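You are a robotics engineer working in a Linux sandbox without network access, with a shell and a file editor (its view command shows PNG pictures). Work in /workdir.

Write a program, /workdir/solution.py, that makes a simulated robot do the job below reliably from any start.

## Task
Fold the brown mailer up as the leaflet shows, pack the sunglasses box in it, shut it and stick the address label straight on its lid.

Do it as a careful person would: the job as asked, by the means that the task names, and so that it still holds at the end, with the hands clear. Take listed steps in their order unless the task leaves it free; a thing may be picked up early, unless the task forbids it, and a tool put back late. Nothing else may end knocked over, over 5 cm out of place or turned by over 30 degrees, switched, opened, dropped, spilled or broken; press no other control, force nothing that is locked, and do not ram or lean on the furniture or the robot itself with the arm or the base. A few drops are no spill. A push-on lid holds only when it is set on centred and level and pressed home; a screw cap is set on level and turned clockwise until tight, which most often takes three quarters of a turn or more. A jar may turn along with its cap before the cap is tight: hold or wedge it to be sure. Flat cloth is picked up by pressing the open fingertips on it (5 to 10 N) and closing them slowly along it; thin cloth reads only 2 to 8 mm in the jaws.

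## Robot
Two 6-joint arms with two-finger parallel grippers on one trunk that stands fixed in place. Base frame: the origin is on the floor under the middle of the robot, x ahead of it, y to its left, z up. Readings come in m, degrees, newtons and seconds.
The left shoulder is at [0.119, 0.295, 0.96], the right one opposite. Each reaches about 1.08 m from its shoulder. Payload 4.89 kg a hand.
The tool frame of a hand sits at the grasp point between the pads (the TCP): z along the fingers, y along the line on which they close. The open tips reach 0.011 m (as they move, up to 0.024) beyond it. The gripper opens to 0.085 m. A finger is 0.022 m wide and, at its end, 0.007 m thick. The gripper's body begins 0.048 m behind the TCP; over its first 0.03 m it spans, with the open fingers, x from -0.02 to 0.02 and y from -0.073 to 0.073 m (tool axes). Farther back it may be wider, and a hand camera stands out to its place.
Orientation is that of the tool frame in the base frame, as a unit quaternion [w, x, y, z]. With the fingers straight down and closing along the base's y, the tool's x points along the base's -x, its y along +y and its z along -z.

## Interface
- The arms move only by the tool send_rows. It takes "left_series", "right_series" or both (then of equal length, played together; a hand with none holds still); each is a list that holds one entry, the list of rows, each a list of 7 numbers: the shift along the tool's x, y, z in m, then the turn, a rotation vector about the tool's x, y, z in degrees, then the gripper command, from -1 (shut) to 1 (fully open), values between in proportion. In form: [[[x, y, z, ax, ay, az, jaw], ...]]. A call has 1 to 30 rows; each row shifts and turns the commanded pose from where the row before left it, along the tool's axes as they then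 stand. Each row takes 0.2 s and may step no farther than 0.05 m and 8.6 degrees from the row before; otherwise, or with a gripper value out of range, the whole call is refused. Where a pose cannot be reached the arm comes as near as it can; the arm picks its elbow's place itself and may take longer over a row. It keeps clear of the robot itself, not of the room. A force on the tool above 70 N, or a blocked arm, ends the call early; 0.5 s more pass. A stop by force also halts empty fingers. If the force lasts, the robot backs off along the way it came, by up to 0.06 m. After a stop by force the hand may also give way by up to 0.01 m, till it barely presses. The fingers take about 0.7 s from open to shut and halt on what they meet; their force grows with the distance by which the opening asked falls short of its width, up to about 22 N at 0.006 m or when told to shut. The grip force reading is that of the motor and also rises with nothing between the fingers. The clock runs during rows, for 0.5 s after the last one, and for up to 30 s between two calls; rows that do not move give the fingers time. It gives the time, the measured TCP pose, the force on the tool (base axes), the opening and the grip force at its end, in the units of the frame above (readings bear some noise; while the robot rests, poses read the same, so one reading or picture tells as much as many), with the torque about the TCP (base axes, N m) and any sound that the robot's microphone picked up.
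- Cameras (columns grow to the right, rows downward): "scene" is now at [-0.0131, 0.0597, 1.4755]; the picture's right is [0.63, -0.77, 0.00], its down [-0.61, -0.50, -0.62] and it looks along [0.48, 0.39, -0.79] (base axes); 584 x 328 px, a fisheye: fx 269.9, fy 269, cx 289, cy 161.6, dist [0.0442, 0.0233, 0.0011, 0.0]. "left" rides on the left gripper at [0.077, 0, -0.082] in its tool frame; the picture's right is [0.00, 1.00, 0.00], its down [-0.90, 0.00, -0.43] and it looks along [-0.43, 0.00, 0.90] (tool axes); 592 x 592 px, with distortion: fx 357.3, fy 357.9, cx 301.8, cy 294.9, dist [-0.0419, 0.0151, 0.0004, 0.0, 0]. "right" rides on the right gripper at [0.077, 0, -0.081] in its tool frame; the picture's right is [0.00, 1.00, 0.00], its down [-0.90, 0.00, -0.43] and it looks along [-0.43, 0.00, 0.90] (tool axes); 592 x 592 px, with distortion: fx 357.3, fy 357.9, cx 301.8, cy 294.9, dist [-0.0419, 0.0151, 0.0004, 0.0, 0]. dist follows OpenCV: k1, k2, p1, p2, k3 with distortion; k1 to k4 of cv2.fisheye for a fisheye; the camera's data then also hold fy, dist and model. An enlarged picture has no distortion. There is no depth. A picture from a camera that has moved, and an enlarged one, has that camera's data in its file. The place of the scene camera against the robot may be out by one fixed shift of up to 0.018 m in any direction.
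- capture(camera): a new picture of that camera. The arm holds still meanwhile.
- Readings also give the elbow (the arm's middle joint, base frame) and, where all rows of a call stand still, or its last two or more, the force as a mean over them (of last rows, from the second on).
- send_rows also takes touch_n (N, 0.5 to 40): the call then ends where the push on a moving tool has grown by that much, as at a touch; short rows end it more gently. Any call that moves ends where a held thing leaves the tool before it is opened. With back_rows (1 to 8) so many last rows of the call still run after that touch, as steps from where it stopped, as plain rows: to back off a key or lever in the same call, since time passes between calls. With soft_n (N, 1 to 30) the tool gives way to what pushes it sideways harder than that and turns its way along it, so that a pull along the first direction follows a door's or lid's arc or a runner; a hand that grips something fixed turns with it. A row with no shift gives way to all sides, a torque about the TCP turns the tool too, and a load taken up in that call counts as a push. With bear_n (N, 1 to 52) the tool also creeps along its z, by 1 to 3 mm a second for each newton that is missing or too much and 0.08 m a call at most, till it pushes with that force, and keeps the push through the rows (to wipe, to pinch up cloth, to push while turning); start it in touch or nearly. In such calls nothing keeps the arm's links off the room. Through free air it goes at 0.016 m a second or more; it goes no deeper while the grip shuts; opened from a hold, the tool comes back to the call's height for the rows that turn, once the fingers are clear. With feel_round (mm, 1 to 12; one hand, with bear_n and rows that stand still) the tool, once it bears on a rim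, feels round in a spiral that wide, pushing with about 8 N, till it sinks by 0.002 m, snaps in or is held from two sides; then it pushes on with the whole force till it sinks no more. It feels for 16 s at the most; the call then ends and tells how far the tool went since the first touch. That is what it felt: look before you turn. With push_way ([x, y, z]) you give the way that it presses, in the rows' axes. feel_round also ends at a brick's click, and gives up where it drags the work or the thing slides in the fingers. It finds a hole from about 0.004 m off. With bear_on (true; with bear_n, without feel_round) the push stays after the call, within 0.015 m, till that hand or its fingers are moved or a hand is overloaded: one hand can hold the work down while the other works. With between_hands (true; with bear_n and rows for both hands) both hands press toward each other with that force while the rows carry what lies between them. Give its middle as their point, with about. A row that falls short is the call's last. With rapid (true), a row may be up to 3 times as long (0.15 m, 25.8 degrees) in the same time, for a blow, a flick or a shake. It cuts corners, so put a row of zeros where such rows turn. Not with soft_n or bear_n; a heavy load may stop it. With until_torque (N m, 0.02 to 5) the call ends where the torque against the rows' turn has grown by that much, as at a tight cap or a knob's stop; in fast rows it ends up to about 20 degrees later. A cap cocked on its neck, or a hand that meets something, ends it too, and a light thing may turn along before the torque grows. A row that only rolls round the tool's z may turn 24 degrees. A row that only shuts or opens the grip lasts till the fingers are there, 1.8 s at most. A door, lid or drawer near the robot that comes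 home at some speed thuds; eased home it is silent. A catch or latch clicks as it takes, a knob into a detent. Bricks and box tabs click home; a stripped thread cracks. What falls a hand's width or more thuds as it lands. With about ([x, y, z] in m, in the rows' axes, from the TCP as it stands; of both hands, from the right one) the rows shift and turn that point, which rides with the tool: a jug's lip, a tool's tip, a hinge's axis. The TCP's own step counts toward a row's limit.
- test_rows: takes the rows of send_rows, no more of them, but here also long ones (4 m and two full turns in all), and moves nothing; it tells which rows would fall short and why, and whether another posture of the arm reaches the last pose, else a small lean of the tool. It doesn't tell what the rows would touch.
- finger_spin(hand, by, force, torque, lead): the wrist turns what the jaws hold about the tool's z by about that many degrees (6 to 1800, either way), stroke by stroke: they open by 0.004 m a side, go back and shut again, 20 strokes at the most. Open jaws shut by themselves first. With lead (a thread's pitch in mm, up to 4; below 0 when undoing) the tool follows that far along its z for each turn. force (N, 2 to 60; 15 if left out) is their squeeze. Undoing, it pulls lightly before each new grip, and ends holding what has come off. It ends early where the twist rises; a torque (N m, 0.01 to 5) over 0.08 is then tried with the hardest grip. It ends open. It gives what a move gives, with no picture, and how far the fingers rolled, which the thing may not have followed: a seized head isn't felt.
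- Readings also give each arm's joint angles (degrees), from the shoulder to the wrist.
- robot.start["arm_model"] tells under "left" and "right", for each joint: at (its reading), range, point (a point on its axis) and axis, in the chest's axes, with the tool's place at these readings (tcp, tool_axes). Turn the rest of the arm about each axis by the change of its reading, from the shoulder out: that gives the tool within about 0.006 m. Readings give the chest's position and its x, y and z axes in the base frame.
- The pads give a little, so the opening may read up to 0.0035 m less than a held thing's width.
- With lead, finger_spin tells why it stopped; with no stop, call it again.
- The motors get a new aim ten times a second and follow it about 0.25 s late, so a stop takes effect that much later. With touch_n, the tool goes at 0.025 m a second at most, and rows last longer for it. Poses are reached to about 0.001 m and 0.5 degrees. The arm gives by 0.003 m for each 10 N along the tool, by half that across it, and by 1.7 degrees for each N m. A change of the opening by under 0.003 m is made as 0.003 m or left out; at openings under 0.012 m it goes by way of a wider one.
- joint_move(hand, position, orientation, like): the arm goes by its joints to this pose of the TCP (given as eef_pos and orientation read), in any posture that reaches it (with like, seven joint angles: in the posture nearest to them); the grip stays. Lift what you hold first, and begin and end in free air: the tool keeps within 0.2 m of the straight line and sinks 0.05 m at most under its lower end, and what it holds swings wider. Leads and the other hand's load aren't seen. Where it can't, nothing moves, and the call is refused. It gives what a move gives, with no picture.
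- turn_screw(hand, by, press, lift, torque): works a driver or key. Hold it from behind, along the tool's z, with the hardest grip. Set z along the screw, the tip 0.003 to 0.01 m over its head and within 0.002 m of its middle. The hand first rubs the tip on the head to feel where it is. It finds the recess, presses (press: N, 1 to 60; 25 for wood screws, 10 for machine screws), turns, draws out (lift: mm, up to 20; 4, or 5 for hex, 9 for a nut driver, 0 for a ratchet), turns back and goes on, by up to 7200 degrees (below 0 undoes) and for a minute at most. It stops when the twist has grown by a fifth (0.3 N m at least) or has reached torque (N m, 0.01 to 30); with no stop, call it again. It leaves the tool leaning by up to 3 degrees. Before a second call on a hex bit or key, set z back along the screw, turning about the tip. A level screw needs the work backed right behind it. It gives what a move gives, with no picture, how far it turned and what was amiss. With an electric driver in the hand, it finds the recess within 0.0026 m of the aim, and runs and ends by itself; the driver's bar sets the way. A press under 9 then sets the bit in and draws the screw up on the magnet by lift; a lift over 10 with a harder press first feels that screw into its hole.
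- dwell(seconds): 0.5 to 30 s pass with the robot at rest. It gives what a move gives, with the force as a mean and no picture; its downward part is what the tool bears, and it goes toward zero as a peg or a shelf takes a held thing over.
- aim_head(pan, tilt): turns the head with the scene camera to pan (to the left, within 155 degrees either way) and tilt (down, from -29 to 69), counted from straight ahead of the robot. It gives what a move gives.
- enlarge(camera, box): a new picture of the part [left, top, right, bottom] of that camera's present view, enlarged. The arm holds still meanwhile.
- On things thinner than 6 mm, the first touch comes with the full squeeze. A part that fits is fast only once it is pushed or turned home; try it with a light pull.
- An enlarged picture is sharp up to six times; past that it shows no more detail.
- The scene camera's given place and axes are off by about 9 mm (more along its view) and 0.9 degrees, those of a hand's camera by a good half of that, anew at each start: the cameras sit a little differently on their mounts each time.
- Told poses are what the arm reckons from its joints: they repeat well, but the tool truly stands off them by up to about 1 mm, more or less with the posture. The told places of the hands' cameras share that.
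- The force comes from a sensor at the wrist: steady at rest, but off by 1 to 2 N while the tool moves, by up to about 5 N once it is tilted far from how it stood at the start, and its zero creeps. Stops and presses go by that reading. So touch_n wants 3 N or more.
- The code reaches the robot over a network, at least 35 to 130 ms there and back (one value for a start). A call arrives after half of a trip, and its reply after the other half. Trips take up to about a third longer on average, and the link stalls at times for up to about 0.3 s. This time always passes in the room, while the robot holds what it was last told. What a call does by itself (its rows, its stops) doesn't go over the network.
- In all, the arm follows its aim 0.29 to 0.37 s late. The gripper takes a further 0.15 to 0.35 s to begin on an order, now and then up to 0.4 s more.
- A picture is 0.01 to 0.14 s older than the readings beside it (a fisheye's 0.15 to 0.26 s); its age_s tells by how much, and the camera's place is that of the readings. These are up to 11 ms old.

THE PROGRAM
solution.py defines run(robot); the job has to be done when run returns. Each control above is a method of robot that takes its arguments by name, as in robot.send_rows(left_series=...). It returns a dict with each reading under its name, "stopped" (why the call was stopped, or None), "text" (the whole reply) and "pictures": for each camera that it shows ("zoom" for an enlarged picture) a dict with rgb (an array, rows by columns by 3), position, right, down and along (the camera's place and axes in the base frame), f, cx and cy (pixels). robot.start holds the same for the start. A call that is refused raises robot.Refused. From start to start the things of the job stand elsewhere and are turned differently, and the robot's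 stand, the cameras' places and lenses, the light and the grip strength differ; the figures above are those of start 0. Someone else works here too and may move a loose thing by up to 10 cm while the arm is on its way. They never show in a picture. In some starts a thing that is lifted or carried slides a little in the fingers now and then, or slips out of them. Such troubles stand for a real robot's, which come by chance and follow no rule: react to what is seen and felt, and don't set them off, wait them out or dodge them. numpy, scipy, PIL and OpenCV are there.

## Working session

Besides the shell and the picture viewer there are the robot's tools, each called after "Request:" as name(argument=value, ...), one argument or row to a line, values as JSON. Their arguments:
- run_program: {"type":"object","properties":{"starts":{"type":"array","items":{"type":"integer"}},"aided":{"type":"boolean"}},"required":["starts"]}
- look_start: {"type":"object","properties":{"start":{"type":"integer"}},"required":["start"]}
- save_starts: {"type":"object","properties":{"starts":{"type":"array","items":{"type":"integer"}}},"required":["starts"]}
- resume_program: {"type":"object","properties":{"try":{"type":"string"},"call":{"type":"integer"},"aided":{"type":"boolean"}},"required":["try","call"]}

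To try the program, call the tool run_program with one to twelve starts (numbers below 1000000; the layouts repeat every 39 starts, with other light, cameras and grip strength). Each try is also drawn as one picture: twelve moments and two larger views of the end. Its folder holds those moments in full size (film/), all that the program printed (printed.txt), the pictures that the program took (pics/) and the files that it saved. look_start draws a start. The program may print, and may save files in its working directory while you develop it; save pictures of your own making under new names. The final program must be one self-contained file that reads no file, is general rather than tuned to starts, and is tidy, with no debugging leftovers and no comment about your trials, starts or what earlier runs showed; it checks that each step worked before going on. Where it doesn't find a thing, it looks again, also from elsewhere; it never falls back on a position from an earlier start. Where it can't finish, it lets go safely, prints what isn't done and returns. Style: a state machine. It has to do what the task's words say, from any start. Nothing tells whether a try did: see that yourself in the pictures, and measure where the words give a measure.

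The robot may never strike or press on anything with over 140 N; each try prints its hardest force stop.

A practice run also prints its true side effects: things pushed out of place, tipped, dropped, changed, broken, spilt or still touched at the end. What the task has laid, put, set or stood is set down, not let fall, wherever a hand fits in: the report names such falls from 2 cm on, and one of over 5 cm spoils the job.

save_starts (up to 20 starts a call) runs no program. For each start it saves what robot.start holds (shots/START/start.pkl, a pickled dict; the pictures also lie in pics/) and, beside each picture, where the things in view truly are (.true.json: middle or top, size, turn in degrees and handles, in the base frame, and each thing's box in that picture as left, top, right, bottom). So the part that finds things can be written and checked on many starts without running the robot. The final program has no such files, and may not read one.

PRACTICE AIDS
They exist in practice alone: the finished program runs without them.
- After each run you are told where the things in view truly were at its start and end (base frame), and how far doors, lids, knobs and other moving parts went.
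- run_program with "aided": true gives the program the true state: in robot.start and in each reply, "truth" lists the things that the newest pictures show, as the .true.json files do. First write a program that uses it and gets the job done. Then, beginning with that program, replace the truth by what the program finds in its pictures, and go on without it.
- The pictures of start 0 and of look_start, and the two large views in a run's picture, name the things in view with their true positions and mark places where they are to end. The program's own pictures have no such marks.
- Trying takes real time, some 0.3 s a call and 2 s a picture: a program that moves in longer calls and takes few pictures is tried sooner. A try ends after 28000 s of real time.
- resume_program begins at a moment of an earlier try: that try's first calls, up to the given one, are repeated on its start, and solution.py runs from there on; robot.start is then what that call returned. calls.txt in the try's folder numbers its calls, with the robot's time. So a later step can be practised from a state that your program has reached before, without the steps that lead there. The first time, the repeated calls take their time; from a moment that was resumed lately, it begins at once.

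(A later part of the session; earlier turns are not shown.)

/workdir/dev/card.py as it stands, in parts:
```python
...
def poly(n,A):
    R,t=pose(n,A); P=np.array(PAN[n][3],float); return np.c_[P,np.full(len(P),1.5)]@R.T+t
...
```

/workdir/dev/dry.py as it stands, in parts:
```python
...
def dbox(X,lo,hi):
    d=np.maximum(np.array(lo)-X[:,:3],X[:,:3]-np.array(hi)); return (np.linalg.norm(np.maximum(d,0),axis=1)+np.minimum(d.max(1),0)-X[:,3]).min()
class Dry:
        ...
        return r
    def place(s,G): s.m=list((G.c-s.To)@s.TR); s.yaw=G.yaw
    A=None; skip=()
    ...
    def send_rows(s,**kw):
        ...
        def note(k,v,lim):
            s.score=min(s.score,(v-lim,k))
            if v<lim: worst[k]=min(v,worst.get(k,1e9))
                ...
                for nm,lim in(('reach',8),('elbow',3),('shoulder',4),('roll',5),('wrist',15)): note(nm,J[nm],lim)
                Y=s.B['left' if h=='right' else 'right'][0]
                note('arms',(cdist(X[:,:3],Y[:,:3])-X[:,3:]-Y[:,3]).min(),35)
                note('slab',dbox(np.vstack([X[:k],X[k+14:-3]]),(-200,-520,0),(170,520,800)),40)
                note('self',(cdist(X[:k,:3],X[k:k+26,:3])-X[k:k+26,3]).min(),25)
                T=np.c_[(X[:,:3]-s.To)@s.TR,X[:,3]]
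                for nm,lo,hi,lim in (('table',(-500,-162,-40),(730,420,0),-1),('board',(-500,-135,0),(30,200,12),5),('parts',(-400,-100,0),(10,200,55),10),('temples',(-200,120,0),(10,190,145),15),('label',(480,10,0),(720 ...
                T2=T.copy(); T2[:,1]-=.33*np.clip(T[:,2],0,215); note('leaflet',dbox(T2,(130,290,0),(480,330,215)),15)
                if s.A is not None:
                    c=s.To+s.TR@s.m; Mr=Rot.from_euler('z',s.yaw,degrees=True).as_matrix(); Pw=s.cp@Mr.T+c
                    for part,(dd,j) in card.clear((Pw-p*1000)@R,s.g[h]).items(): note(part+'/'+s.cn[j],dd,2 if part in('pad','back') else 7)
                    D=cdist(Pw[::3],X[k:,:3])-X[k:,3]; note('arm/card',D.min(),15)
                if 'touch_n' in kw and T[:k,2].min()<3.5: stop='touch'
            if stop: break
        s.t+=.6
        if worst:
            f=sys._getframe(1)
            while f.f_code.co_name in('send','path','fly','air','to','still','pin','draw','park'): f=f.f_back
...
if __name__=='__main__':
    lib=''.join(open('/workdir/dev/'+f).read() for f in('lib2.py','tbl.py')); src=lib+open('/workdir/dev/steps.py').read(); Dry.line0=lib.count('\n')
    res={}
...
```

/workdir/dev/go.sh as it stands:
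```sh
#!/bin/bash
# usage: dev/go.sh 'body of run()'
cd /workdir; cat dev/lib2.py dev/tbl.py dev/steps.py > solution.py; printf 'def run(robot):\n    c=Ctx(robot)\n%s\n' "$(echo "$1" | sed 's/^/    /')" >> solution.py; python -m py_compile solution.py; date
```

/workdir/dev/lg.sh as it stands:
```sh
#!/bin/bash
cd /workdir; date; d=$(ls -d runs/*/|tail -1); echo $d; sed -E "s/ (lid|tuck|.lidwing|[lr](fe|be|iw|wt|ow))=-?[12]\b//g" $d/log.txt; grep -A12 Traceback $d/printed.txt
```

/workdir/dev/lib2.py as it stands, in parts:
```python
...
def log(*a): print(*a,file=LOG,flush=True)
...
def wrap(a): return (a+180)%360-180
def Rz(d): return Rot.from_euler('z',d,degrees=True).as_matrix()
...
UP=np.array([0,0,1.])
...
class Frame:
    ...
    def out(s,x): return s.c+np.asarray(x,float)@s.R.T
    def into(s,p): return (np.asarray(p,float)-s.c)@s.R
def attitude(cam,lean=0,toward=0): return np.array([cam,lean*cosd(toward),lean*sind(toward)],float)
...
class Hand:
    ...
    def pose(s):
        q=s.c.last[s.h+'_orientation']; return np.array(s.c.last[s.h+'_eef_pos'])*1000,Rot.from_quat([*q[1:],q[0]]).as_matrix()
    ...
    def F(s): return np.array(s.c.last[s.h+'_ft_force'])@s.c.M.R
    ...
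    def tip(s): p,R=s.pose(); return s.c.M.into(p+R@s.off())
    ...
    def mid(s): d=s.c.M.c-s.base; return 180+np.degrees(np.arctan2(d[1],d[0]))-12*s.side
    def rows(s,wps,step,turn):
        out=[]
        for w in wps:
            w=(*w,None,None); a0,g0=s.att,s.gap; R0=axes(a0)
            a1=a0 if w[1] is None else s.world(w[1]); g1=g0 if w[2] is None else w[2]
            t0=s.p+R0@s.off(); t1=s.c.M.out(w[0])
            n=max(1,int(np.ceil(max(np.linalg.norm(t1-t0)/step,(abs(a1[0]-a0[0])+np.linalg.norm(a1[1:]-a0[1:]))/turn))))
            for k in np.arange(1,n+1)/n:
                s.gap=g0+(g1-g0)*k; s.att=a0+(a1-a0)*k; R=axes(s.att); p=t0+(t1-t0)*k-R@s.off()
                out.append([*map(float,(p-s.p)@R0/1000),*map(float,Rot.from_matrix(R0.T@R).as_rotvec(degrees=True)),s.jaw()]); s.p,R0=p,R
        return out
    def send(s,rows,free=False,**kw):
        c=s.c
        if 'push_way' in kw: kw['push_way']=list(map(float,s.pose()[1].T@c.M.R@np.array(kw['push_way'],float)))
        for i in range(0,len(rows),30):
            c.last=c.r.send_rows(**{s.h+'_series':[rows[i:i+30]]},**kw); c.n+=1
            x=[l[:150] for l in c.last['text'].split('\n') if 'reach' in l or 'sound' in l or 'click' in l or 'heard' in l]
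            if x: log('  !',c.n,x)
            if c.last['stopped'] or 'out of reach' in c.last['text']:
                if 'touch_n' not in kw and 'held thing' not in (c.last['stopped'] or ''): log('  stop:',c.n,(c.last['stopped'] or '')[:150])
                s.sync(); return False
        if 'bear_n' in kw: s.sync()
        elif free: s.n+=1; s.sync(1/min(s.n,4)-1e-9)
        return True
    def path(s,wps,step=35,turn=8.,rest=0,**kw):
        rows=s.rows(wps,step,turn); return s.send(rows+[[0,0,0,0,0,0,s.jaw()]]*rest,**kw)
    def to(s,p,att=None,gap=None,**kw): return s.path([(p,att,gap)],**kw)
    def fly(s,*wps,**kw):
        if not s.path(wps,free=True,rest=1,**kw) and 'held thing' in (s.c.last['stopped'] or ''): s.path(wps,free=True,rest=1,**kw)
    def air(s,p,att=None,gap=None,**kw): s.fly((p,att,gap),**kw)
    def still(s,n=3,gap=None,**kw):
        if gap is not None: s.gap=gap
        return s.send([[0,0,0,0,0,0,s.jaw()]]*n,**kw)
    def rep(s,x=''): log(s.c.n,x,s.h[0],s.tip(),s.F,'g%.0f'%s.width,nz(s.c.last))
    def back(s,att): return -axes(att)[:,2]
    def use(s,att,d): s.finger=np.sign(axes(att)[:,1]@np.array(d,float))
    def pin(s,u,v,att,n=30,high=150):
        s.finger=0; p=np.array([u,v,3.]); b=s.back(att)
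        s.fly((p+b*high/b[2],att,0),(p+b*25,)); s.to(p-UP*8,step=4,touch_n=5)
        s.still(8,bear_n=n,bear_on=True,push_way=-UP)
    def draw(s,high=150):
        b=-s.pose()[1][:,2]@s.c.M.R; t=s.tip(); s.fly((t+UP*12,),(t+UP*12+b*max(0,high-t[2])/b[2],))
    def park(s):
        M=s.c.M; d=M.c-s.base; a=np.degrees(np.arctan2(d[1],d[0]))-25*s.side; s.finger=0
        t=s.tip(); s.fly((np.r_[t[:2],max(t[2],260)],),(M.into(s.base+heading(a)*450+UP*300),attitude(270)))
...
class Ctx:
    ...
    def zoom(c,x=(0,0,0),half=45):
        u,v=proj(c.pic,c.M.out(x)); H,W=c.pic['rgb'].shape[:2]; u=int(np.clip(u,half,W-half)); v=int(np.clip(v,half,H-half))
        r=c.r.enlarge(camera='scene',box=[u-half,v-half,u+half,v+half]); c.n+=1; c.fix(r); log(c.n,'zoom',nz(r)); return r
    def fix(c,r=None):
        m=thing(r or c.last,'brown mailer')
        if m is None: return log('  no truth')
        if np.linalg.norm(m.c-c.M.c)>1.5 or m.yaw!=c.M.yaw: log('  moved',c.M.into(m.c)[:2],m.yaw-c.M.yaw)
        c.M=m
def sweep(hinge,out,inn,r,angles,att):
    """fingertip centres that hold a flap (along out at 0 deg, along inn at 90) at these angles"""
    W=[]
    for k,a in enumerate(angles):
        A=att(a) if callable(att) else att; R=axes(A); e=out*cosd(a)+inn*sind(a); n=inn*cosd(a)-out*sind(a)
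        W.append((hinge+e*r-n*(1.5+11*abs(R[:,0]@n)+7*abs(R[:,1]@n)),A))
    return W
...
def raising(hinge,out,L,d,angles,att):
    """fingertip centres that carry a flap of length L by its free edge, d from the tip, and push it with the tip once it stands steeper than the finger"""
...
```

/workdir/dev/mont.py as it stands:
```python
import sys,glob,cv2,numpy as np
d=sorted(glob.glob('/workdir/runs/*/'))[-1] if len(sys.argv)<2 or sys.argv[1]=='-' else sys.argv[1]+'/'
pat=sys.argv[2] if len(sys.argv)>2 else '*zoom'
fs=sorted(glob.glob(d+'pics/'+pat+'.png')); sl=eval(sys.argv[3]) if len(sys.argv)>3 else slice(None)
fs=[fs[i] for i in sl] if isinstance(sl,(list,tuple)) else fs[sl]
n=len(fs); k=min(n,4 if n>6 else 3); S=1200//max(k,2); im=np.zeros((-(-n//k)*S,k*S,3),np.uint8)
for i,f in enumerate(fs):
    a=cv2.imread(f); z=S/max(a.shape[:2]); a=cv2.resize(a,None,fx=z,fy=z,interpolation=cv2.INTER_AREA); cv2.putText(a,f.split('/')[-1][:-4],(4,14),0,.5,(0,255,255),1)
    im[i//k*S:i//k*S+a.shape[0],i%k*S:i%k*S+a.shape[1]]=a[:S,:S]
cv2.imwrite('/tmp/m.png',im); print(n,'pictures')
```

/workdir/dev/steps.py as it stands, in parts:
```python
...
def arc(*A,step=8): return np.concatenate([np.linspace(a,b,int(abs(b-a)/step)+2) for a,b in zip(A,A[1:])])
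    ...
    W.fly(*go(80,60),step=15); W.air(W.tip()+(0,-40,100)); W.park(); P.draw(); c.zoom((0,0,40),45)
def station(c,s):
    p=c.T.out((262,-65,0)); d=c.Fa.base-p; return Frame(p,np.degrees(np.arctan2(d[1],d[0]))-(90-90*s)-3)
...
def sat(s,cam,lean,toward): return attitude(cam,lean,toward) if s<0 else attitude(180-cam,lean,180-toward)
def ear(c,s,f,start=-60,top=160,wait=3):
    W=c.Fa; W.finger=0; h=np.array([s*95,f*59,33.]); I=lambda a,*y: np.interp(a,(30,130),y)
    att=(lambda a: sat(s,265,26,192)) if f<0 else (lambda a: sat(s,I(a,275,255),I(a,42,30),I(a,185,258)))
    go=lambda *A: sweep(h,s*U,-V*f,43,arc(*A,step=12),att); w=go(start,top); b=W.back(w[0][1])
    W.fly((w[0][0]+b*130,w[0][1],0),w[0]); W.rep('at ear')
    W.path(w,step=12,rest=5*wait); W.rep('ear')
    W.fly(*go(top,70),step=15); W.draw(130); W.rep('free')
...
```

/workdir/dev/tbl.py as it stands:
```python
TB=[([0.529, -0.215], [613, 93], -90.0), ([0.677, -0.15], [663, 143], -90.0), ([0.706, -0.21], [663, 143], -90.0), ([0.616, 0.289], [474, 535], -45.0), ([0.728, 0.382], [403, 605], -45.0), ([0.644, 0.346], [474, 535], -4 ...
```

```bash
cd /workdir; python - <<'E'
s=open('dev/steps.py').read()
a=s.index('def ear');
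s=s[:a]+'''def ear(c,s,f,start=-68,top=160,wait=3):
    W=c.Fa; W.finger=0; h=np.array([s*95,f*59,33.]); I=lambda a,*y: np.interp(a,(-55,10,50,130),y)
    att=(lambda a: sat(s,265,26,195)) if f<0 else (lambda a: sat(s,I(a,235,260,270,255),I(a,40,46,44,30),I(a,135,172,195,258)))
    go=lambda *A: sweep(h,s*U,-V*f,42,arc(*A,step=14),att); w=go(start,top); b=W.back(w[0][1])
    W.fly((w[0][0]+b*130,w[0][1],0),w[0]); W.rep('at ear')
    W.path(w,step=14,rest=5*wait); W.rep('ear')
    W.fly(*go(top,60),(go(60,60)[0][0]+(s*50,0,80),),step=20); W.rep('free')
def hold(c,s): c.N.pin(-s*35,-12,sat(s,270,33,349))
def nudge(c,s):
    W=c.Fa; W.finger=0; a=sat(s,265,26,205); b=sat(s,250,35,180)
    W.fly(((s*140,-95,110),a,0),((s*78,-95,48),)); W.path([((s*78,-66,48),)],step=8,rest=3); W.rep('front')
    W.fly(((s*78,-95,48),),((s*150,-80,110),),((s*200,0,150),b),((s*200,105,150),),((s*130,105,150),)); W.path([((s*130,50,150),)],step=12,rest=3); W.rep('back')
    W.fly(((s*130,90,150),),((s*210,90,150),)); W.rep('free')
def lift(c,s):
    W=c.Fa; W.finger=0; h=np.array([s*98.3,-15,1.5]); att=sat(s,180,35,192)
    w=raising(h,s*U,132,18,np.linspace(0,90,13),att); q=w[0][0]-UP*12
    W.fly((q+(s*35,0,140),att,0),(q+(s*35,0,0),),(q,))
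    W.path(w,step=12,rest=2); W.rep('lifted')
    W.path([((s*p[0],-15,p[1]),) for p in ((90,104),(80,100),(70,94),(62,85),(58,77))],step=8,rest=5); W.rep('broken')
    W.fly(((s*70,-15,100),),((s*100,-15,115),),((s*200,-15,115),),step=20); W.rep('free')
def roll(c,s):
    W=c.Fa; W.use(attitude(270),s*U); P=lambda u,z,l,g: ((s*u,-12,z),sat(s,270,l,180)-(0,0,7),g)
    W.fly(P(215,110,30,50),P(215,90,50,50),P(190,35,55,50)); W.rep('start')
    W.path([P(160,45,55,50),P(130,55,55,50),P(102,52,48,46),P(101,52,25,42),P(101,57,0,38),P(101,47,0,35)],step=8,turn=5,rest=2); W.rep('over')
    if W.F[2]>15: return
    W.path([P(101,43,0,31),P(101,41,0,28),P(101,39,0,25),P(101,38,0,22),P(101,37,0,19),P(101,36,0,16),P(101,36,0,13)],step=1.5,rest=2); W.rep('down')
    W.finger=0; W.path([P(95,36,0,4)],rest=6); W.rep('pinched')
    W.still(4,gap=28); W.rep('open'); W.air((s*95,-12,95))
def home(c,s):
    W=c.Fa; W.air((s*94,-12,78),sat(s,270,7,270),0); W.to((s*94,-12,55),step=3,touch_n=5); W.rep('touch')
    for f in (10,20,35): W.still(6,bear_n=f); W.rep('press')
    W.draw()
'''
open('dev/steps.py','w').write(s)
s=open('dev/lib2.py').read()
s=s.replace("if 'reach' in l or 'sound' in l or 'click' in l or 'heard' in l]","if any(k in l.lower() for k in('reach','sound','click','heard','microphone','thud'))]")
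open('dev/lib2.py','w').write(s)
E
python dev/dry.py 's=-1 if c.N.side>0 else 1; k="l" if s<0 else "r"; carry(c,station(c,s)); d.set(bw=90,fw=88,lfe=-34,rfe=-34,lbe=-42,rbe=-42); hold(c,s); d.set(skip=k+"be"); ear(c,s,1); d.set(skip=k+"fe",**{k+"be":90}); ear(c,s,-1); d.set(**{k+"fe":90}); nudge(c,s); lift(c,s); d.set(skip=k+"be "+k+"fe"); roll(c,s)' 2 31 22 17;  cat -n dev/steps.py | sed -n 66,100p | cut -c1-60
dev/go.sh "c.T=Frame((613,93),-90); s=-1
carry(c,station(c,s)); hold(c,s); log('HELD',c.n); c.fix(); ear(c,s,1); ear(c,s,-1); nudge(c,s); c.zoom((-90,0,30),25); log('EARS',c.n)
lift(c,s); log('LIFT',c.n); roll(c,s); c.zoom((-90,0,30),20); log('ROLL',c.n); home(c,s); c.zoom((-90,0,30),20); c.Fa.park(); c.N.draw(); c.zoom()"
```

```text
calls 35 time 105
ear:70l parts 4(31,2)
ear:71l parts -4(2,31); link/lwing 6(31,2); arms 35(2,31)
ear:72l arms 35(2,31)
nudge:76l pad/fw -5(2,31); back/lfe -2(2,31)
nudge:77l pad/lwing -4(2,31); back/lwing -3(2,31)
nudge:78l pad/lwing -3(31,2); back/lwing -1(31,2)
lift:82l slab 15(31,2)
lift:83l slab 29(31,2)
roll:88l slab 19(31,2)
roll:89l slab 24(31,2)
ear:70r wall -12(17,22); arms 6(17,22)
ear:71r link/rwing 6(22,17); arms 35(22,17)
ear:72r arms 35(22,17)
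nudge:76r arms 8(17,22); pad/fw -4(17,22); back/fw -3(22,17)
nudge:77r arms 22(17,22); pad/rwing -5(22,17); back/rwing -3(22,17)
nudge:78r pad/rwing -2(17,22); back/rwing -1(22,17)
lift:82r slab 28(22)
    66	def ear(c,s,f,start=-68,top=160,wait=3):
    67	    W=c.Fa; W.finger=0; h=np.array([s*95,f*59,33.]); 
    68	    att=(lambda a: sat(s,265,26,195)) if f<0 else (la
    69	    go=lambda *A: sweep(h,s*U,-V*f,42,arc(*A,step=14)
    70	    W.fly((w[0][0]+b*130,w[0][1],0),w[0]); W.rep('at 
    71	    W.path(w,step=14,rest=5*wait); W.rep('ear')
    72	    W.fly(*go(top,60),(go(60,60)[0][0]+(s*50,0,80),),
    73	def hold(c,s): c.N.pin(-s*35,-12,sat(s,270,33,349))
    74	def nudge(c,s):
    75	    W=c.Fa; W.finger=0; a=sat(s,265,26,205); b=sat(s,
    76	    W.fly(((s*140,-95,110),a,0),((s*78,-95,48),)); W.
    77	    W.fly(((s*78,-95,48),),((s*150,-80,110),),((s*200
    78	    W.fly(((s*130,90,150),),((s*210,90,150),)); W.rep
    79	def lift(c,s):
    80	    W=c.Fa; W.finger=0; h=np.array([s*98.3,-15,1.5]);
    81	    w=raising(h,s*U,132,18,np.linspace(0,90,13),att);
    82	    W.fly((q+(s*35,0,140),att,0),(q+(s*35,0,0),),(q,)
    83	    W.path(w,step=12,rest=2); W.rep('lifted')
    84	    W.path([((s*p[0],-15,p[1]),) for p in ((90,104),(
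    85	    W.fly(((s*70,-15,100),),((s*100,-15,115),),((s*20
    86	def roll(c,s):
    87	    W=c.Fa; W.use(attitude(270),s*U); P=lambda u,z,l,
    88	    W.fly(P(215,110,30,50),P(215,90,50,50),P(190,35,5
    89	    W.path([P(160,45,55,50),P(130,55,55,50),P(102,52,
    90	    if W.F[2]>15: return
    91	    W.path([P(101,43,0,31),P(101,41,0,28),P(101,39,0,
    92	    W.finger=0; W.path([P(95,36,0,4)],rest=6); W.rep(
    93	    W.still(4,gap=28); W.rep('open'); W.air((s*95,-12
    94	def home(c,s):
    95	    W=c.Fa; W.air((s*94,-12,78),sat(s,270,7,270),0); 
    96	    for f in (10,20,35): W.still(6,bear_n=f); W.rep('
    97	    W.draw()
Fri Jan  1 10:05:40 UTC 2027
```

Request:
resume_program(
  try="runs/024_start2",
  call=95,
  aided=true,
)

```text
start 2: the program ran to its end; ended at 376 s after 46 calls; force stops 0; side effects: none; picture: runs/028_start2/film.png
truly, at the start (base frame, m): brown mailer middle [0.529, -0.215, 0.741], turned -86.0 degrees; sunglasses box middle [0.608, -0.525, 0.758], turned -19.0 degrees; brown mailer inside top [0.533, -0.215, 0.743], turned -86.0 degrees; address label middle [0.771, -0.518, 0.815], turned -73.0 degrees; brown mailer right front ear middle [0.448, -0.341, 0.741], turned to -0.0 degrees (shut 90.0, open 0.0); brown mailer right inner wall middle [0.542, -0.414, 0.741], turned to 0.0 degrees (shut 90.0, open 0.0); brown mailer right wall top middle [0.539, -0.38, 0.741], turned to 0.0 degrees (shut 90.0, open 0.0); brown mailer right outer wall middle [0.537, -0.345, 0.741], turned to -0.0 degrees (shut 90.0, open 0.0); brown mailer left wall top middle [0.519, -0.05, 0.741], turned to 0.0 degrees (shut 90.0, open 0.0); brown mailer left inner wall middle [0.517, -0.016, 0.741], turned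 to 0.0 degrees (shut 90.0, open 0.0); brown mailer left outer wall middle [0.521, -0.085, 0.741], turned to -0.0 degrees (shut 90.0, open 0.0); brown mailer left back ear middle [0.611, -0.089, 0.741], turned to 0.0 degrees (shut 90.0, open 0.0); ear grip middle [0.613, 0.093, 0.764], turned -90.0 degrees; brow pad middle [0.543, 0.093, 0.754], turned -90.0 degrees; brown mailer left front ear middle [0.433, -0.1, 0.741], turned to -0.0 degrees (shut 90.0, open 0.0); side shield middle [0.686, 0.093, 0.772], turned -90.0 degrees
truly, at the end (base frame, m): brown mailer middle [0.553, -0.171, 0.741], turned -54.0 degrees; sunglasses box middle [0.608, -0.525, 0.758], turned -19.0 degrees; brown mailer inside top [0.556, -0.169, 0.743], turned -54.0 degrees; address label middle [0.771, -0.518, 0.815], turned -73.0 degrees; brown mailer right lid wing middle [0.67, -0.223, 0.862], turned to -0.1 degrees (shut 90.0, open 0.0); brown mailer right front ear middle [0.562, -0.309, 0.772], turned to -33.7 degrees (shut 90.0, open 0.0); brown mailer right outer wall middle [0.629, -0.277, 0.742], turned to 0.2 degrees (shut 90.0, open 0.0); brown mailer right wall top middle [0.649, -0.305, 0.742], turned to 0.0 degrees (shut 90.0, open 0.0); brown mailer tuck flap middle [0.608, -0.131, 0.947], turned to 1.0 degrees (shut 90.0, open 0.0); brown mailer lid middle [0.605, -0.133, 0.862], turned to 0.1 degrees (shut 90.0, open 0.0); brown mailer right back ear middle [0.683, -0.22, 0.771], turned to -39.2 degrees (shut 90.0, open 0.0); brown mailer right inner wall middle [0.669, -0.333, 0.742], turned to -0.0 degrees (shut 90.0, open 0.0); brown mailer front wall middle [0.505, -0.206, 0.773], turned to 90.7 degrees (shut 90.0, open 0.0); brown mailer back wall middle [0.602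, -0.136, 0.773], turned to 87.2 degrees (shut 90.0, open 0.0); brown mailer left lid wing middle [0.537, -0.047, 0.863], turned to 10.3 degrees (shut 90.0, open 0.0); brown mailer left front ear middle [0.47, -0.113, 0.771], turned to 88.3 degrees (shut 90.0, open 0.0)
truly, parts that move: brown mailer right front ear turns from 90 (shut) to 0 (open) degrees: -0 at the start, -33.7 to -0 on the way, -33.7 at the end; brown mailer right inner wall turns from 90 (shut) to 0 (open) degrees: 0 at the start, 0 to 0 on the way, -0 at the end; brown mailer right wall top turns from 90 (shut) to 0 (open) degrees: 0 at the start, 0 to 0 on the way, 0 at the end; brown mailer right outer wall turns from 90 (shut) to 0 (open) degrees: -0 at the start, -0 to 0.5 on the way, 0.2 at the end; brown mailer left wall top turns from 90 (shut) to 0 (open) degrees: 0 at the start, 0 to 97.8 on the way, 55.8 at the end; brown mailer left inner wall turns from 90 (shut) to 0 (open) degrees: 0 at the start, 0 to 65.3 on the way, 36.2 at the end; brown mailer left outer wall turns from 90 (shut) to 0 (open) degrees: -0 at the start, -0 to 90.4 on the way, 39.2 at the end; brown mailer left back ear turns from 90 (shut) to 0 (open) degrees: 0 at the start, -42.3 to 158.2 on the way, 89.9 at the end
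```

```bash
cd /workdir; dev/lg.sh | sed -E 's/ r[fb]e=-[0-9]+//g'; python dev/mont.py - '*zoom' 'slice(1,None)'
```

```text
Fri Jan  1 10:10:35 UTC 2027
runs/028_start2/
3 held r [ 30.  -59.8  30.5] [-0.1 -0.9 -0.2] g3 bw=96 fw=90 lfe=-34
  moved [-0.8  0.6] 0.35747303605268144
7 zoom bw=95 fw=89 lbe=-42 lfe=-34
HELD 10
11 at ear l [-98.6 102.8  33.1] [-1.2  1.9 -0.9] g0 bw=95 fw=89 lbe=-42
13 ear l [-59.8  33.6  33.3] [-1.9  0.3 -0.6] g0 bw=85 fw=89 lbe=158 lfe=-34
14 free l [-177.5   29.5  113.4] [-1.2  1.2 -1.2] g0 bw=84 fw=89 lbe=90
15 at ear l [-101.1 -102.8   32.8] [-1.5  0.8 -0.1] g0 bw=84 fw=89 lbe=90 lfe=-34
17 ear l [-60.  -31.2  33. ] [-1.4  2.  -0.2] g0 bw=84 fw=84 lbe=90 lfe=154
18 free l [-176.8  -28.5  112.6] [-0.4  1.  -0.1] g0 bw=84 fw=83 lfe=88
20 front l [-78.4 -66.6  48.2] [-1.2 -2.6 -1.2] g0 bw=84 fw=92 lbe=90 lfe=88
22 back l [-130.2   50.4  150.4] [-1.   3.3 -0.4] g0 bw=92 fw=92 lbe=90 lfe=88 llidwing=10 lid=7
23 free l [-210.    90.   150.1] [-1.1  1.6 -0.5] g0 bw=92 fw=92 lbe=90 lfe=88
  moved [2.6 1.8] -1.0
24 zoom bw=92 fw=92 lbe=90 lfe=88
EARS 24
26 lifted l [-108.8  -14.3  115.6] [-2.2  0.9 -0.7] g0 bw=88 fw=92 lbe=90 lfe=89 liw=5 llidwing=11 low=80 lwt=6
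27 broken l [-57.4 -14.2  78.8] [-2.5  1.8  3.4] g0 bw=88 fw=92 lbe=90 lfe=90 liw=11 llidwing=11 low=90 lwt=64
28 free l [-199.9  -15.2  115.4] [-0.8  1.3 -1.5] g0 bw=87 fw=92 lfe=88 llidwing=10 lwt=32
LIFT 28
29 start l [-189.5  -11.6   35.1] [-3.   2.  -0.8] g50 bw=87 fw=92 lbe=90 lfe=88 llidwing=10 low=48 lwt=32
30 over l [-100.6  -11.9   48.1] [ 0.4 -0.2  2.8] g36 bw=87 fw=91 lbe=90 lfe=90 liw=38 llidwing=10 low=88 lwt=97
31 down l [-94.8 -11.3  40.9] [15.5 -0.3  8.1] g17 bw=87 fw=91 lbe=89 lfe=90 liw=63 llidwing=10 low=89 lwt=98
32 pinched l [-88.8 -11.3  41.1] [15.3 -0.2  8.1] g17 bw=87 fw=91 lbe=89 lfe=90 liw=65 llidwing=10 low=89 lwt=96
33 open l [-88.3 -11.4  42.1] [0.7 1.1 1.7] g28 bw=87 fw=91 lbe=89 lfe=90 liw=56 llidwing=10 low=89 lwt=92
  moved [ 3. -1.] 0.0
35 zoom bw=87 fw=91 lbe=89 lfe=88 liw=36 llidwing=10 low=50 lwt=56
ROLL 35
37 touch l [-94.2 -11.9  67.2] [-0.2  1.   0. ] g0 bw=87 fw=91 lbe=90 lfe=88 liw=47 llidwing=10 low=28 lwt=79
38 press l [-93.5 -12.   66.6] [-2.9 -2.3 10.3] g0 bw=87 fw=91 lbe=93 lfe=90 liw=47 llidwing=10 low=29 lwt=79
39 press l [-92.8 -12.   66.4] [-3.1 -1.2 17.9] g0 bw=87 fw=91 lbe=97 lfe=97 liw=47 llidwing=10 low=29 lwt=79
40 press l [-91.9 -11.8  66. ] [-4.7 -6.1 32.8] g0 bw=87 fw=91 lbe=103 lfe=108 liw=48 llidwing=10 low=30 lwt=79
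43 zoom bw=87 fw=91 lfe=88 liw=36 llidwing=10
46 zoom bw=87 fw=91 lfe=88 llidwing=10
5 pictures
```

View /tmp/m.png

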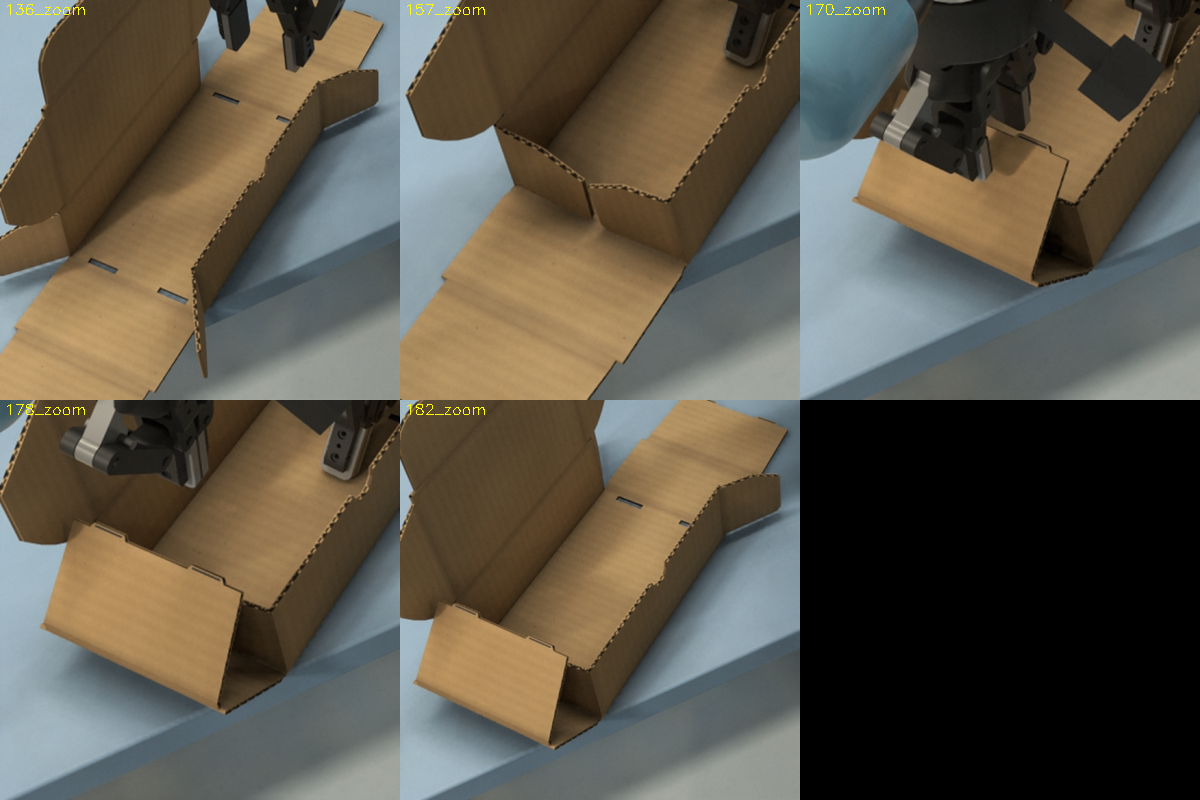

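```bash
cd /workdir
python - <<'E'
s=open('dev/steps.py').read()
a=s.index('def roll'); b=s.index('def home')
s=s[:a]+'''def roll(c,s):
    W=c.Fa; W.use(attitude(270),s*U); P=lambda u,z,l,g: ((s*u,-12,z),sat(s,270,l,180)-(0,0,7),g)
    W.fly(P(215,110,30,55),P(215,90,50,55),P(190,35,55,55)); W.rep('start')
    W.path([P(160,45,55,55),P(130,55,55,55),P(102,55,48,55),P(101,55,25,55),P(101,56,0,56),P(101,48,0,55)],step=8,turn=5,rest=2); W.rep('over')
    if W.F[2]>15: return
    for w in (P(101,35,0,47),P(101,26,0,38),P(101,22,0,30),P(101,22,0,24),P(101,23,0,18),P(101,24,0,12)):
        W.path([w],step=3,rest=3); W.rep('down')
    W.finger=0; W.path([P(95,24,0,2)],rest=6); W.rep('pinched')
    W.path([P(95,18,0,2)],step=2,rest=3); W.rep('pushed')
    W.still(4,gap=28); W.rep('open'); W.air((s*95,-12,95))
'''+s[b:]
open('dev/steps.py','w').write(s)
E
dev/go.sh "c.T=Frame((613,93),-90); s=-1
roll(c,s); c.zoom((-90,0,30),20); log('ROLL',c.n); home(c,s); c.zoom((-90,0,30),20); c.Fa.park(); c.N.draw(); c.zoom()"
```

```text
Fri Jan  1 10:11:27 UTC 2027
```

Request:
resume_program(
  try="runs/028_start2",
  call=123,
  aided=true,
)

```text
start 2: the program ran to its end; ended at 384 s after 24 calls; force stops 0; side effects: none; picture: runs/029_start2/film.png
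truly, at the start (base frame, m): brown mailer middle [0.529, -0.215, 0.741], turned -86.0 degrees; sunglasses box middle [0.608, -0.525, 0.758], turned -19.0 degrees; brown mailer inside top [0.533, -0.215, 0.743], turned -86.0 degrees; address label middle [0.771, -0.518, 0.815], turned -73.0 degrees; brown mailer right front ear middle [0.448, -0.341, 0.741], turned to -0.0 degrees (shut 90.0, open 0.0); brown mailer right inner wall middle [0.542, -0.414, 0.741], turned to 0.0 degrees (shut 90.0, open 0.0); brown mailer right wall top middle [0.539, -0.38, 0.741], turned to 0.0 degrees (shut 90.0, open 0.0); brown mailer right outer wall middle [0.537, -0.345, 0.741], turned to -0.0 degrees (shut 90.0, open 0.0); brown mailer left wall top middle [0.519, -0.05, 0.741], turned to 0.0 degrees (shut 90.0, open 0.0); brown mailer left inner wall middle [0.517, -0.016, 0.741], turned to 0.0 degrees (shut 90.0, open 0.0); brown mailer left outer wall middle [0.521, -0.085, 0.741], turned to -0.0 degrees (shut 90.0, open 0.0); brown mailer left back ear middle [0.611, -0.089, 0.741], turned to 0.0 degrees (shut 90.0, open 0.0); ear grip middle [0.613, 0.093, 0.764], turned -90.0 degrees; brow pad middle [0.543, 0.093, 0.754], turned -90.0 degrees; brown mailer left front ear middle [0.433, -0.1, 0.741], turned to -0.0 degrees (shut 90.0, open 0.0); side shield middle [0.686, 0.093, 0.772], turned -90.0 degrees
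truly, at the end (base frame, m): brown mailer middle [0.554, -0.173, 0.741], turned -54.0 degrees; sunglasses box middle [0.608, -0.525, 0.758], turned -19.0 degrees; brown mailer inside top [0.557, -0.171, 0.743], turned -54.0 degrees; address label middle [0.771, -0.518, 0.815], turned -73.0 degrees; brown mailer right lid wing middle [0.669, -0.226, 0.863], turned to -0.1 degrees (shut 90.0, open 0.0); brown mailer right front ear middle [0.563, -0.311, 0.772], turned to -33.7 degrees (shut 90.0, open 0.0); brown mailer tuck flap middle [0.606, -0.136, 0.947], turned to 1.0 degrees (shut 90.0, open 0.0); brown mailer right outer wall middle [0.63, -0.279, 0.742], turned to 0.4 degrees (shut 90.0, open 0.0); brown mailer right wall top middle [0.65, -0.307, 0.742], turned to 0.0 degrees (shut 90.0, open 0.0); brown mailer lid middle [0.604, -0.137, 0.862], turned to 0.1 degrees (shut 90.0, open 0.0); brown mailer right back ear middle [0.683, -0.222, 0.771], turned to -39.2 degrees (shut 90.0, open 0.0); brown mailer right inner wall middle [0.67, -0.335, 0.742], turned to -0.0 degrees (shut 90.0, open 0.0); brown mailer front wall middle [0.506, -0.208, 0.773], turned to 91.1 degrees (shut 90.0, open 0.0); brown mailer back wall middle [0.602, -0.138, 0.773], turned to 88.3 degrees (shut 90.0, open 0.0); brown mailer left wall top middle [0.498, -0.096, 0.804], turned to 92.9 degrees (shut 90.0, open 0.0); brown mailer left lid wing middle [0.536, -0.05, 0.863], turned to 10.3 degrees (shut 90.0, open 0.0)
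truly, parts that move: brown mailer right front ear turns from 90 (shut) to 0 (open) degrees: -0 at the start, -33.7 to -0 on the way, -33.7 at the end; brown mailer right inner wall turns from 90 (shut) to 0 (open) degrees: 0 at the start, 0 to 0 on the way, -0 at the end; brown mailer right wall top turns from 90 (shut) to 0 (open) degrees: 0 at the start, 0 to 0 on the way, 0 at the end; brown mailer right outer wall turns from 90 (shut) to 0 (open) degrees: -0 at the start, -0 to 0.5 on the way, 0.4 at the end; brown mailer left wall top turns from 90 (shut) to 0 (open) degrees: 0 at the start, 0 to 98.2 on the way, 92.9 at the end; brown mailer left inner wall turns from 90 (shut) to 0 (open) degrees: 0 at the start, 0 to 110.5 on the way, 86.5 at the end; brown mailer left outer wall turns from 90 (shut) to 0 (open) degrees: -0 at the start, -0 to 90.4 on the way, 89.6 at the end; brown mailer left back ear turns from 90 (shut) to 0 (open) degrees: 0 at the start, -42.3 to 158.2 on the way, 90.1 at the end
```

```bash
cd /workdir; dev/lg.sh | sed -E 's/ r[fb]e=-[0-9]+//g'; python dev/mont.py - '*zoom' 'slice(1,None)'
```

```text
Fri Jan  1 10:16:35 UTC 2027
runs/029_start2/
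2 start l [-189.6  -11.9   35.4] [-2.7  1.4 -0.8] g55 bw=87 fw=92 lbe=90 lfe=88 llidwing=10 low=48 lwt=32
3 over l [-100.3  -11.7   48.2] [-0.5  0.9  1.8] g56 bw=87 fw=91 lbe=90 lfe=90 liw=43 llidwing=10 low=90 lwt=71
4 down l [-100.4  -11.1   35.2] [0.3 0.5 1.1] g47 bw=87 fw=91 lbe=90 lfe=90 liw=46 llidwing=10 low=90 lwt=84
5 down l [-100.7  -11.2   25.7] [ 0.4 -0.2  1. ] g38 bw=87 fw=91 lbe=90 lfe=90 liw=46 llidwing=10 low=89 lwt=98
6 down l [-100.5  -11.4   22. ] [ 0.6 -0.3  1. ] g30 bw=87 fw=91 lbe=90 lfe=90 liw=56 llidwing=10 low=89 lwt=98
7 down l [-99.9 -11.1  22. ] [ 0.8  1.6 -0.1] g24 bw=87 fw=91 lbe=90 lfe=90 liw=62 llidwing=10 low=89 lwt=98
8 down l [-100.2  -11.7   23.4] [3.7 0.3 0.1] g20 bw=87 fw=91 lbe=90 lfe=90 liw=81 llidwing=10 low=89 lwt=85
9 down l [-100.1  -11.7   24.7] [2.6 0.7 2.1] g13 bw=87 fw=91 lbe=90 lfe=90 liw=104 llidwing=10 low=90 lwt=71
10 pinched l [-96.  -11.8  24.9] [-4.2  1.9  2.9] g9 bw=87 fw=91 lbe=90 lfe=90 liw=110 llidwing=10 low=90 lwt=70
11 pushed l [-96.  -11.8  24.8] [-8.8 -0.  16.8] g10 bw=87 fw=91 lbe=90 lfe=90 liw=110 llidwing=10 low=90 lwt=70
12 open l [-95.5 -11.7  25.4] [-0.1  0.6 -0.5] g28 bw=87 fw=91 lbe=90 lfe=90 liw=103 llidwing=10 low=90 lwt=76
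14 zoom bw=87 fw=91 lbe=90 lfe=90 liw=103 llidwing=10 low=90 lwt=76
ROLL 14
  ! 16 ['heard: click, click']
16 touch l [-93.5 -11.5  68. ] [ 0.  -0.1  1. ] g0 bw=88 fw=91 lbe=90 lfe=90 liw=98 llidwing=10 low=90 lwt=81
17 press l [-93.4 -11.5  67.5] [-0.4 -1.2  9.5] g0 bw=88 fw=91 lbe=90 lfe=90 liw=98 llidwing=10 low=90 lwt=81
18 press l [-92.4 -11.9  66.4] [-2.1 -3.9 20.4] g0 bw=88 fw=91 lbe=90 lfe=90 liw=91 llidwing=10 low=90 lwt=90
19 press l [-92.3 -11.9  65.9] [-4.9 -6.3 33.4] g0 bw=88 fw=91 lbe=90 lfe=90 liw=86 llidwing=10 low=90 lwt=94
21 zoom bw=88 fw=91 liw=86 llidwing=10 low=90 lwt=93
  moved [-2.2  0.4] 0.0
24 zoom bw=88 fw=91 llidwing=10 lwt=93
2 pictures
```

View /tmp/m.png

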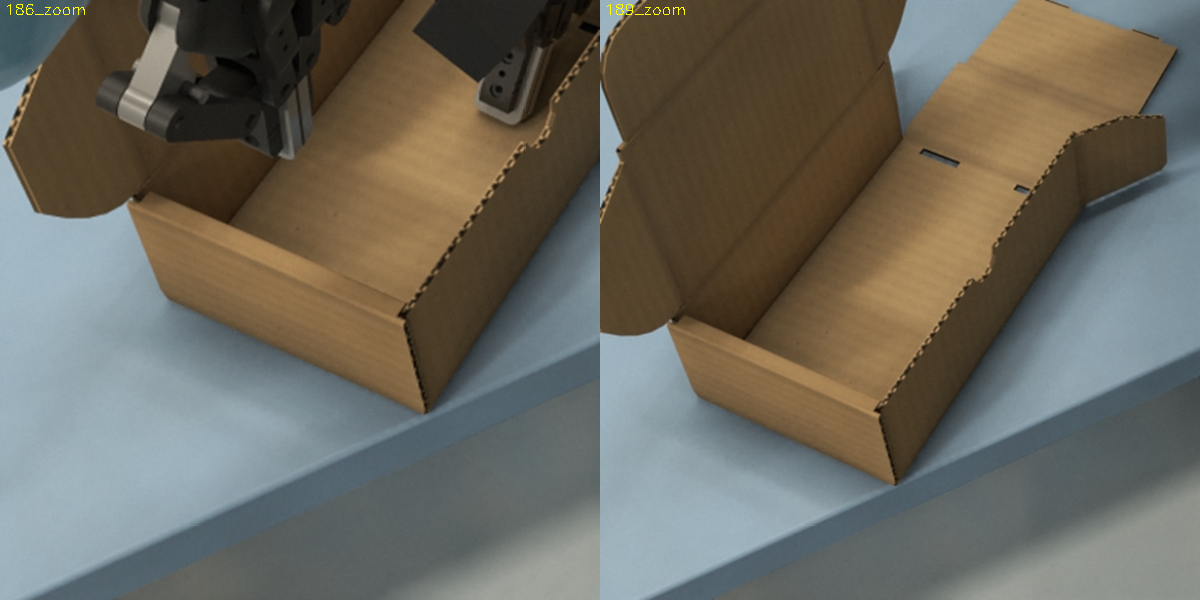

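```bash
cd /workdir
python - <<'E'
s=open('dev/dry.py').read()
s=s.replace("    def place(s,G): s.m=list((G.c-s.To)@s.TR); s.yaw=G.yaw","""    held=None
    def place(s,G):
        if isinstance(G,str):
            p,R=s.pose[G]; s.held=(G,R.T@(s.To+s.TR@s.m-p*1000),R.T@Rot.from_euler('z',s.yaw,degrees=True).as_matrix()); return
        s.m=list((G.c-s.To)@s.TR); s.yaw=G.yaw; s.held=None""")
s=s.replace("                if s.A is not None:\n","""                if s.held and s.held[0]==h:
                    s.m=list((p*1000+R@s.held[1]-s.To)@s.TR); Q=R@s.held[2]; s.yaw=np.degrees(np.arctan2(Q[1,0],Q[0,0]))
                    if s.A is not None:
                        Pw=np.vstack([card.poly(n,s.A) for n in card.PAN])@Q.T+s.To+s.TR@s.m; Tc=np.c_[(Pw-s.To)@s.TR,np.zeros(len(Pw))]
                        for nm,lo,hi in (('board',(-500,-135,0),(30,200,12)),('label',(480,10,0),(720,260,78)),('teal',(500,-155,0),(730,110,36)),('leaflet',(130,290,0),(480,330,215))): note('card-'+nm,dbox(Tc,lo,hi),10)
                        note('card-other',(cdist(Pw,Y[:,:3])-Y[:,3]).min(),30)
                if s.A is not None:
""")
open('dev/dry.py','w').write(s)
s=open('dev/steps.py').read()
a=s.index('def station'); b=s.index('def sat')
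s=s[:a]+'''def hook(c,x): getattr(type(c.r),'place',lambda *a:0)(c.r,x)
def station(c,s):
    p=c.T.out((262,-65,0)); d=c.Fa.base-p; return Frame(p,np.degrees(np.arctan2(d[1],d[0]))-(90-90*s)-3)
def carry(c,G,way=0,via=(0,0),u=30):
    H=c.N; H.finger=0; M=c.M; a=wrap(G.yaw-M.yaw); a=a if a*way>=0 else a+360*way
    cam=min((0,180),key=lambda k:abs(wrap(k+M.yaw+a/2-H.mid()))); att=attitude(cam); p=np.array([u,-59,31.]); t=H.tip()
    H.fly((np.r_[t[:2],max(t[2],150)],),(p+(0,-10,120),att,45),(p,)); H.still(1,gap=0); H.rep('held'); hook(c,H.h); W=[]
    for k in np.linspace(0,1,25)[1:]:
        W.append((M.into(M.c+(G.c-M.c)*k**2+c.T.R@np.r_[via,0]*np.sin(np.pi*k))+Rz(a*k)@p,attitude(cam+a*k)))
    H.path(W,step=20,turn=6); c.M=G; hook(c,G); H.still(1,gap=40); H.air(p+(0,-10,120)); c.zoom()
'''+s[b:]
a=s.index('def roll')
s=s[:a]+'''def roll(c,s):
    W=c.Fa; W.use(attitude(270),s*U); P=lambda u,z,l,g: ((s*u,-12,z),sat(s,270,l,180)-(0,0,7),g)
    W.fly(P(215,110,30,55),P(215,90,50,55),P(190,35,55,55)); W.rep('start')
    W.path([P(160,45,55,55),P(130,55,55,55),P(102,55,48,55),P(101,55,25,55),P(101,56,0,56),P(101,48,0,55)],step=8,turn=5,rest=2); W.rep('over')
    if W.F[2]>15: return
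    W.path([P(101,35,0,47),P(101,26,0,38),P(101,22,0,30),P(101,22,0,24),P(101,23,0,18),P(101,24,0,12)],step=2.5,grip=2.5,rest=3); W.rep('down')
    W.finger=0; W.path([P(95,24,0,2)],rest=5); W.rep('pinched')
    W.still(4,gap=28); W.air((s*95,-12,85))
    W.air((s*94,-5,76),gap=0); W.to((s*94,-5,55),step=3,touch_n=5); W.still(6,bear_n=18); W.rep('home'); W.draw()
def side(c,s):
    k='l' if s<0 else 'r'; st=lambda **kw: getattr(type(c.r),'set',lambda *a,**k:0)(c.r,**kw)
    hold(c,s); c.fix(); st(skip=k+'be'); ear(c,s,1); st(skip=k+'fe',**{k+'be':90}); ear(c,s,-1); st(**{k+'fe':90})
    if s==-c.N.side: nudge(c,s)
    c.zoom((s*90,0,30),25); log('EARS',c.n); lift(c,s); st(skip=k+'be '+k+'fe'); roll(c,s); st(**{k+'ow':90,k+'wt':90,k+'iw':90}); c.Fa.park(); c.N.draw(); c.zoom(); log('SIDE',c.n)
'''
open('dev/steps.py','w').write(s)
s=open('dev/lib2.py').read()
s=s.replace("def rows(s,wps,step,turn):","def rows(s,wps,step,turn,grip=99):").replace("(abs(a1[0]-a0[0])+np.linalg.norm(a1[1:]-a0[1:]))/turn))))","(abs(a1[0]-a0[0])+np.linalg.norm(a1[1:]-a0[1:]))/turn,abs(g1-g0)/grip))))")
s=s.replace("def path(s,wps,step=35,turn=8.,rest=0,**kw):\n        rows=s.rows(wps,step,turn)","def path(s,wps,step=35,turn=8.,rest=0,grip=99,**kw):\n        rows=s.rows(wps,step,turn,grip)")
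open('dev/lib2.py','w').write(s)
E
python dev/dry.py 's=-c.N.side; k="l" if s<0 else "r"; hook(c,station(c,s)); c.M=station(c,s); d.set(bw=90,fw=88,lfe=-34,rfe=-34,lbe=-42,rbe=-42); d.set(**{k+n:90 for n in "fe be ow wt iw".split()}); carry(c,station(c,-s),way=s,via=(-15*c.N.side,0)); side(c,-s)' 2 31 4 22 17;  cat -n dev/steps.py | sed -n 57,100p | cut -c1-60 | grep def
```

```text
calls 39 time 117
carry:62r pad/fw -3(4,31,2); link/fw 0(4,2,31)
carry:65r card-label -3(2,4,31); pad/fw -3(4,2,31); link/fw 0(2,4,31); card-teal 7(2,4,31); arm/card 15(2,4,31)
hold:74r back/lwt -1(4,31,2); link/low -5(4,2,31); link/lwt -6(31,2,4); body/low 0(31,4,2); link/liw -6(31,2,4); body/lwt -4(4,31,2); body/liw -6(31,2,4); link/lfe -6(4,2,31)
ear:72l link/rwing 6(2,31,4); arms 35(2,31,4); slab 38(31)
ear:73l arms 35(2,31,4)
side:100r body/low 3(4,31,2); link/liw -5(31,2,4); link/lwt -0(31,2,4); reach -14(17)
ear:71l arms 25(4)
carry:62l pad/fw -3(17,22); link/fw 0(17,22)
carry:65l pad/fw -3(17,22); link/fw 0(17,22); card-board 9(22,17); arm/card 15(17,22)
hold:74l back/rwt -1(17,22); link/row -5(22,17); link/rwt -6(17,22); body/row 0(17,22); link/rfe -6(22,17); body/rwt -4(17,22); link/riw -6(22,17); body/riw -6(17,22)
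ear:71r arms -84(17,22)
ear:72r arms -29(22,17); link/lwing 6(22,17)
ear:73r arms 35(22,17)
side:100l body/row 3(17,22); link/riw -6(17,22); link/rwt -0(17,22)
    57	def station(c,s):
    59	def carry(c,G,way=0,via=(0,0),u=30):
    66	def sat(s,cam,lean,toward): return attitude(cam,lean,
    67	def ear(c,s,f,start=-68,top=160,wait=3):
    74	def hold(c,s): c.N.pin(-s*35,-12,sat(s,270,33,349))
    75	def nudge(c,s):
    80	def lift(c,s):
    87	def roll(c,s):
    96	def side(c,s):
```

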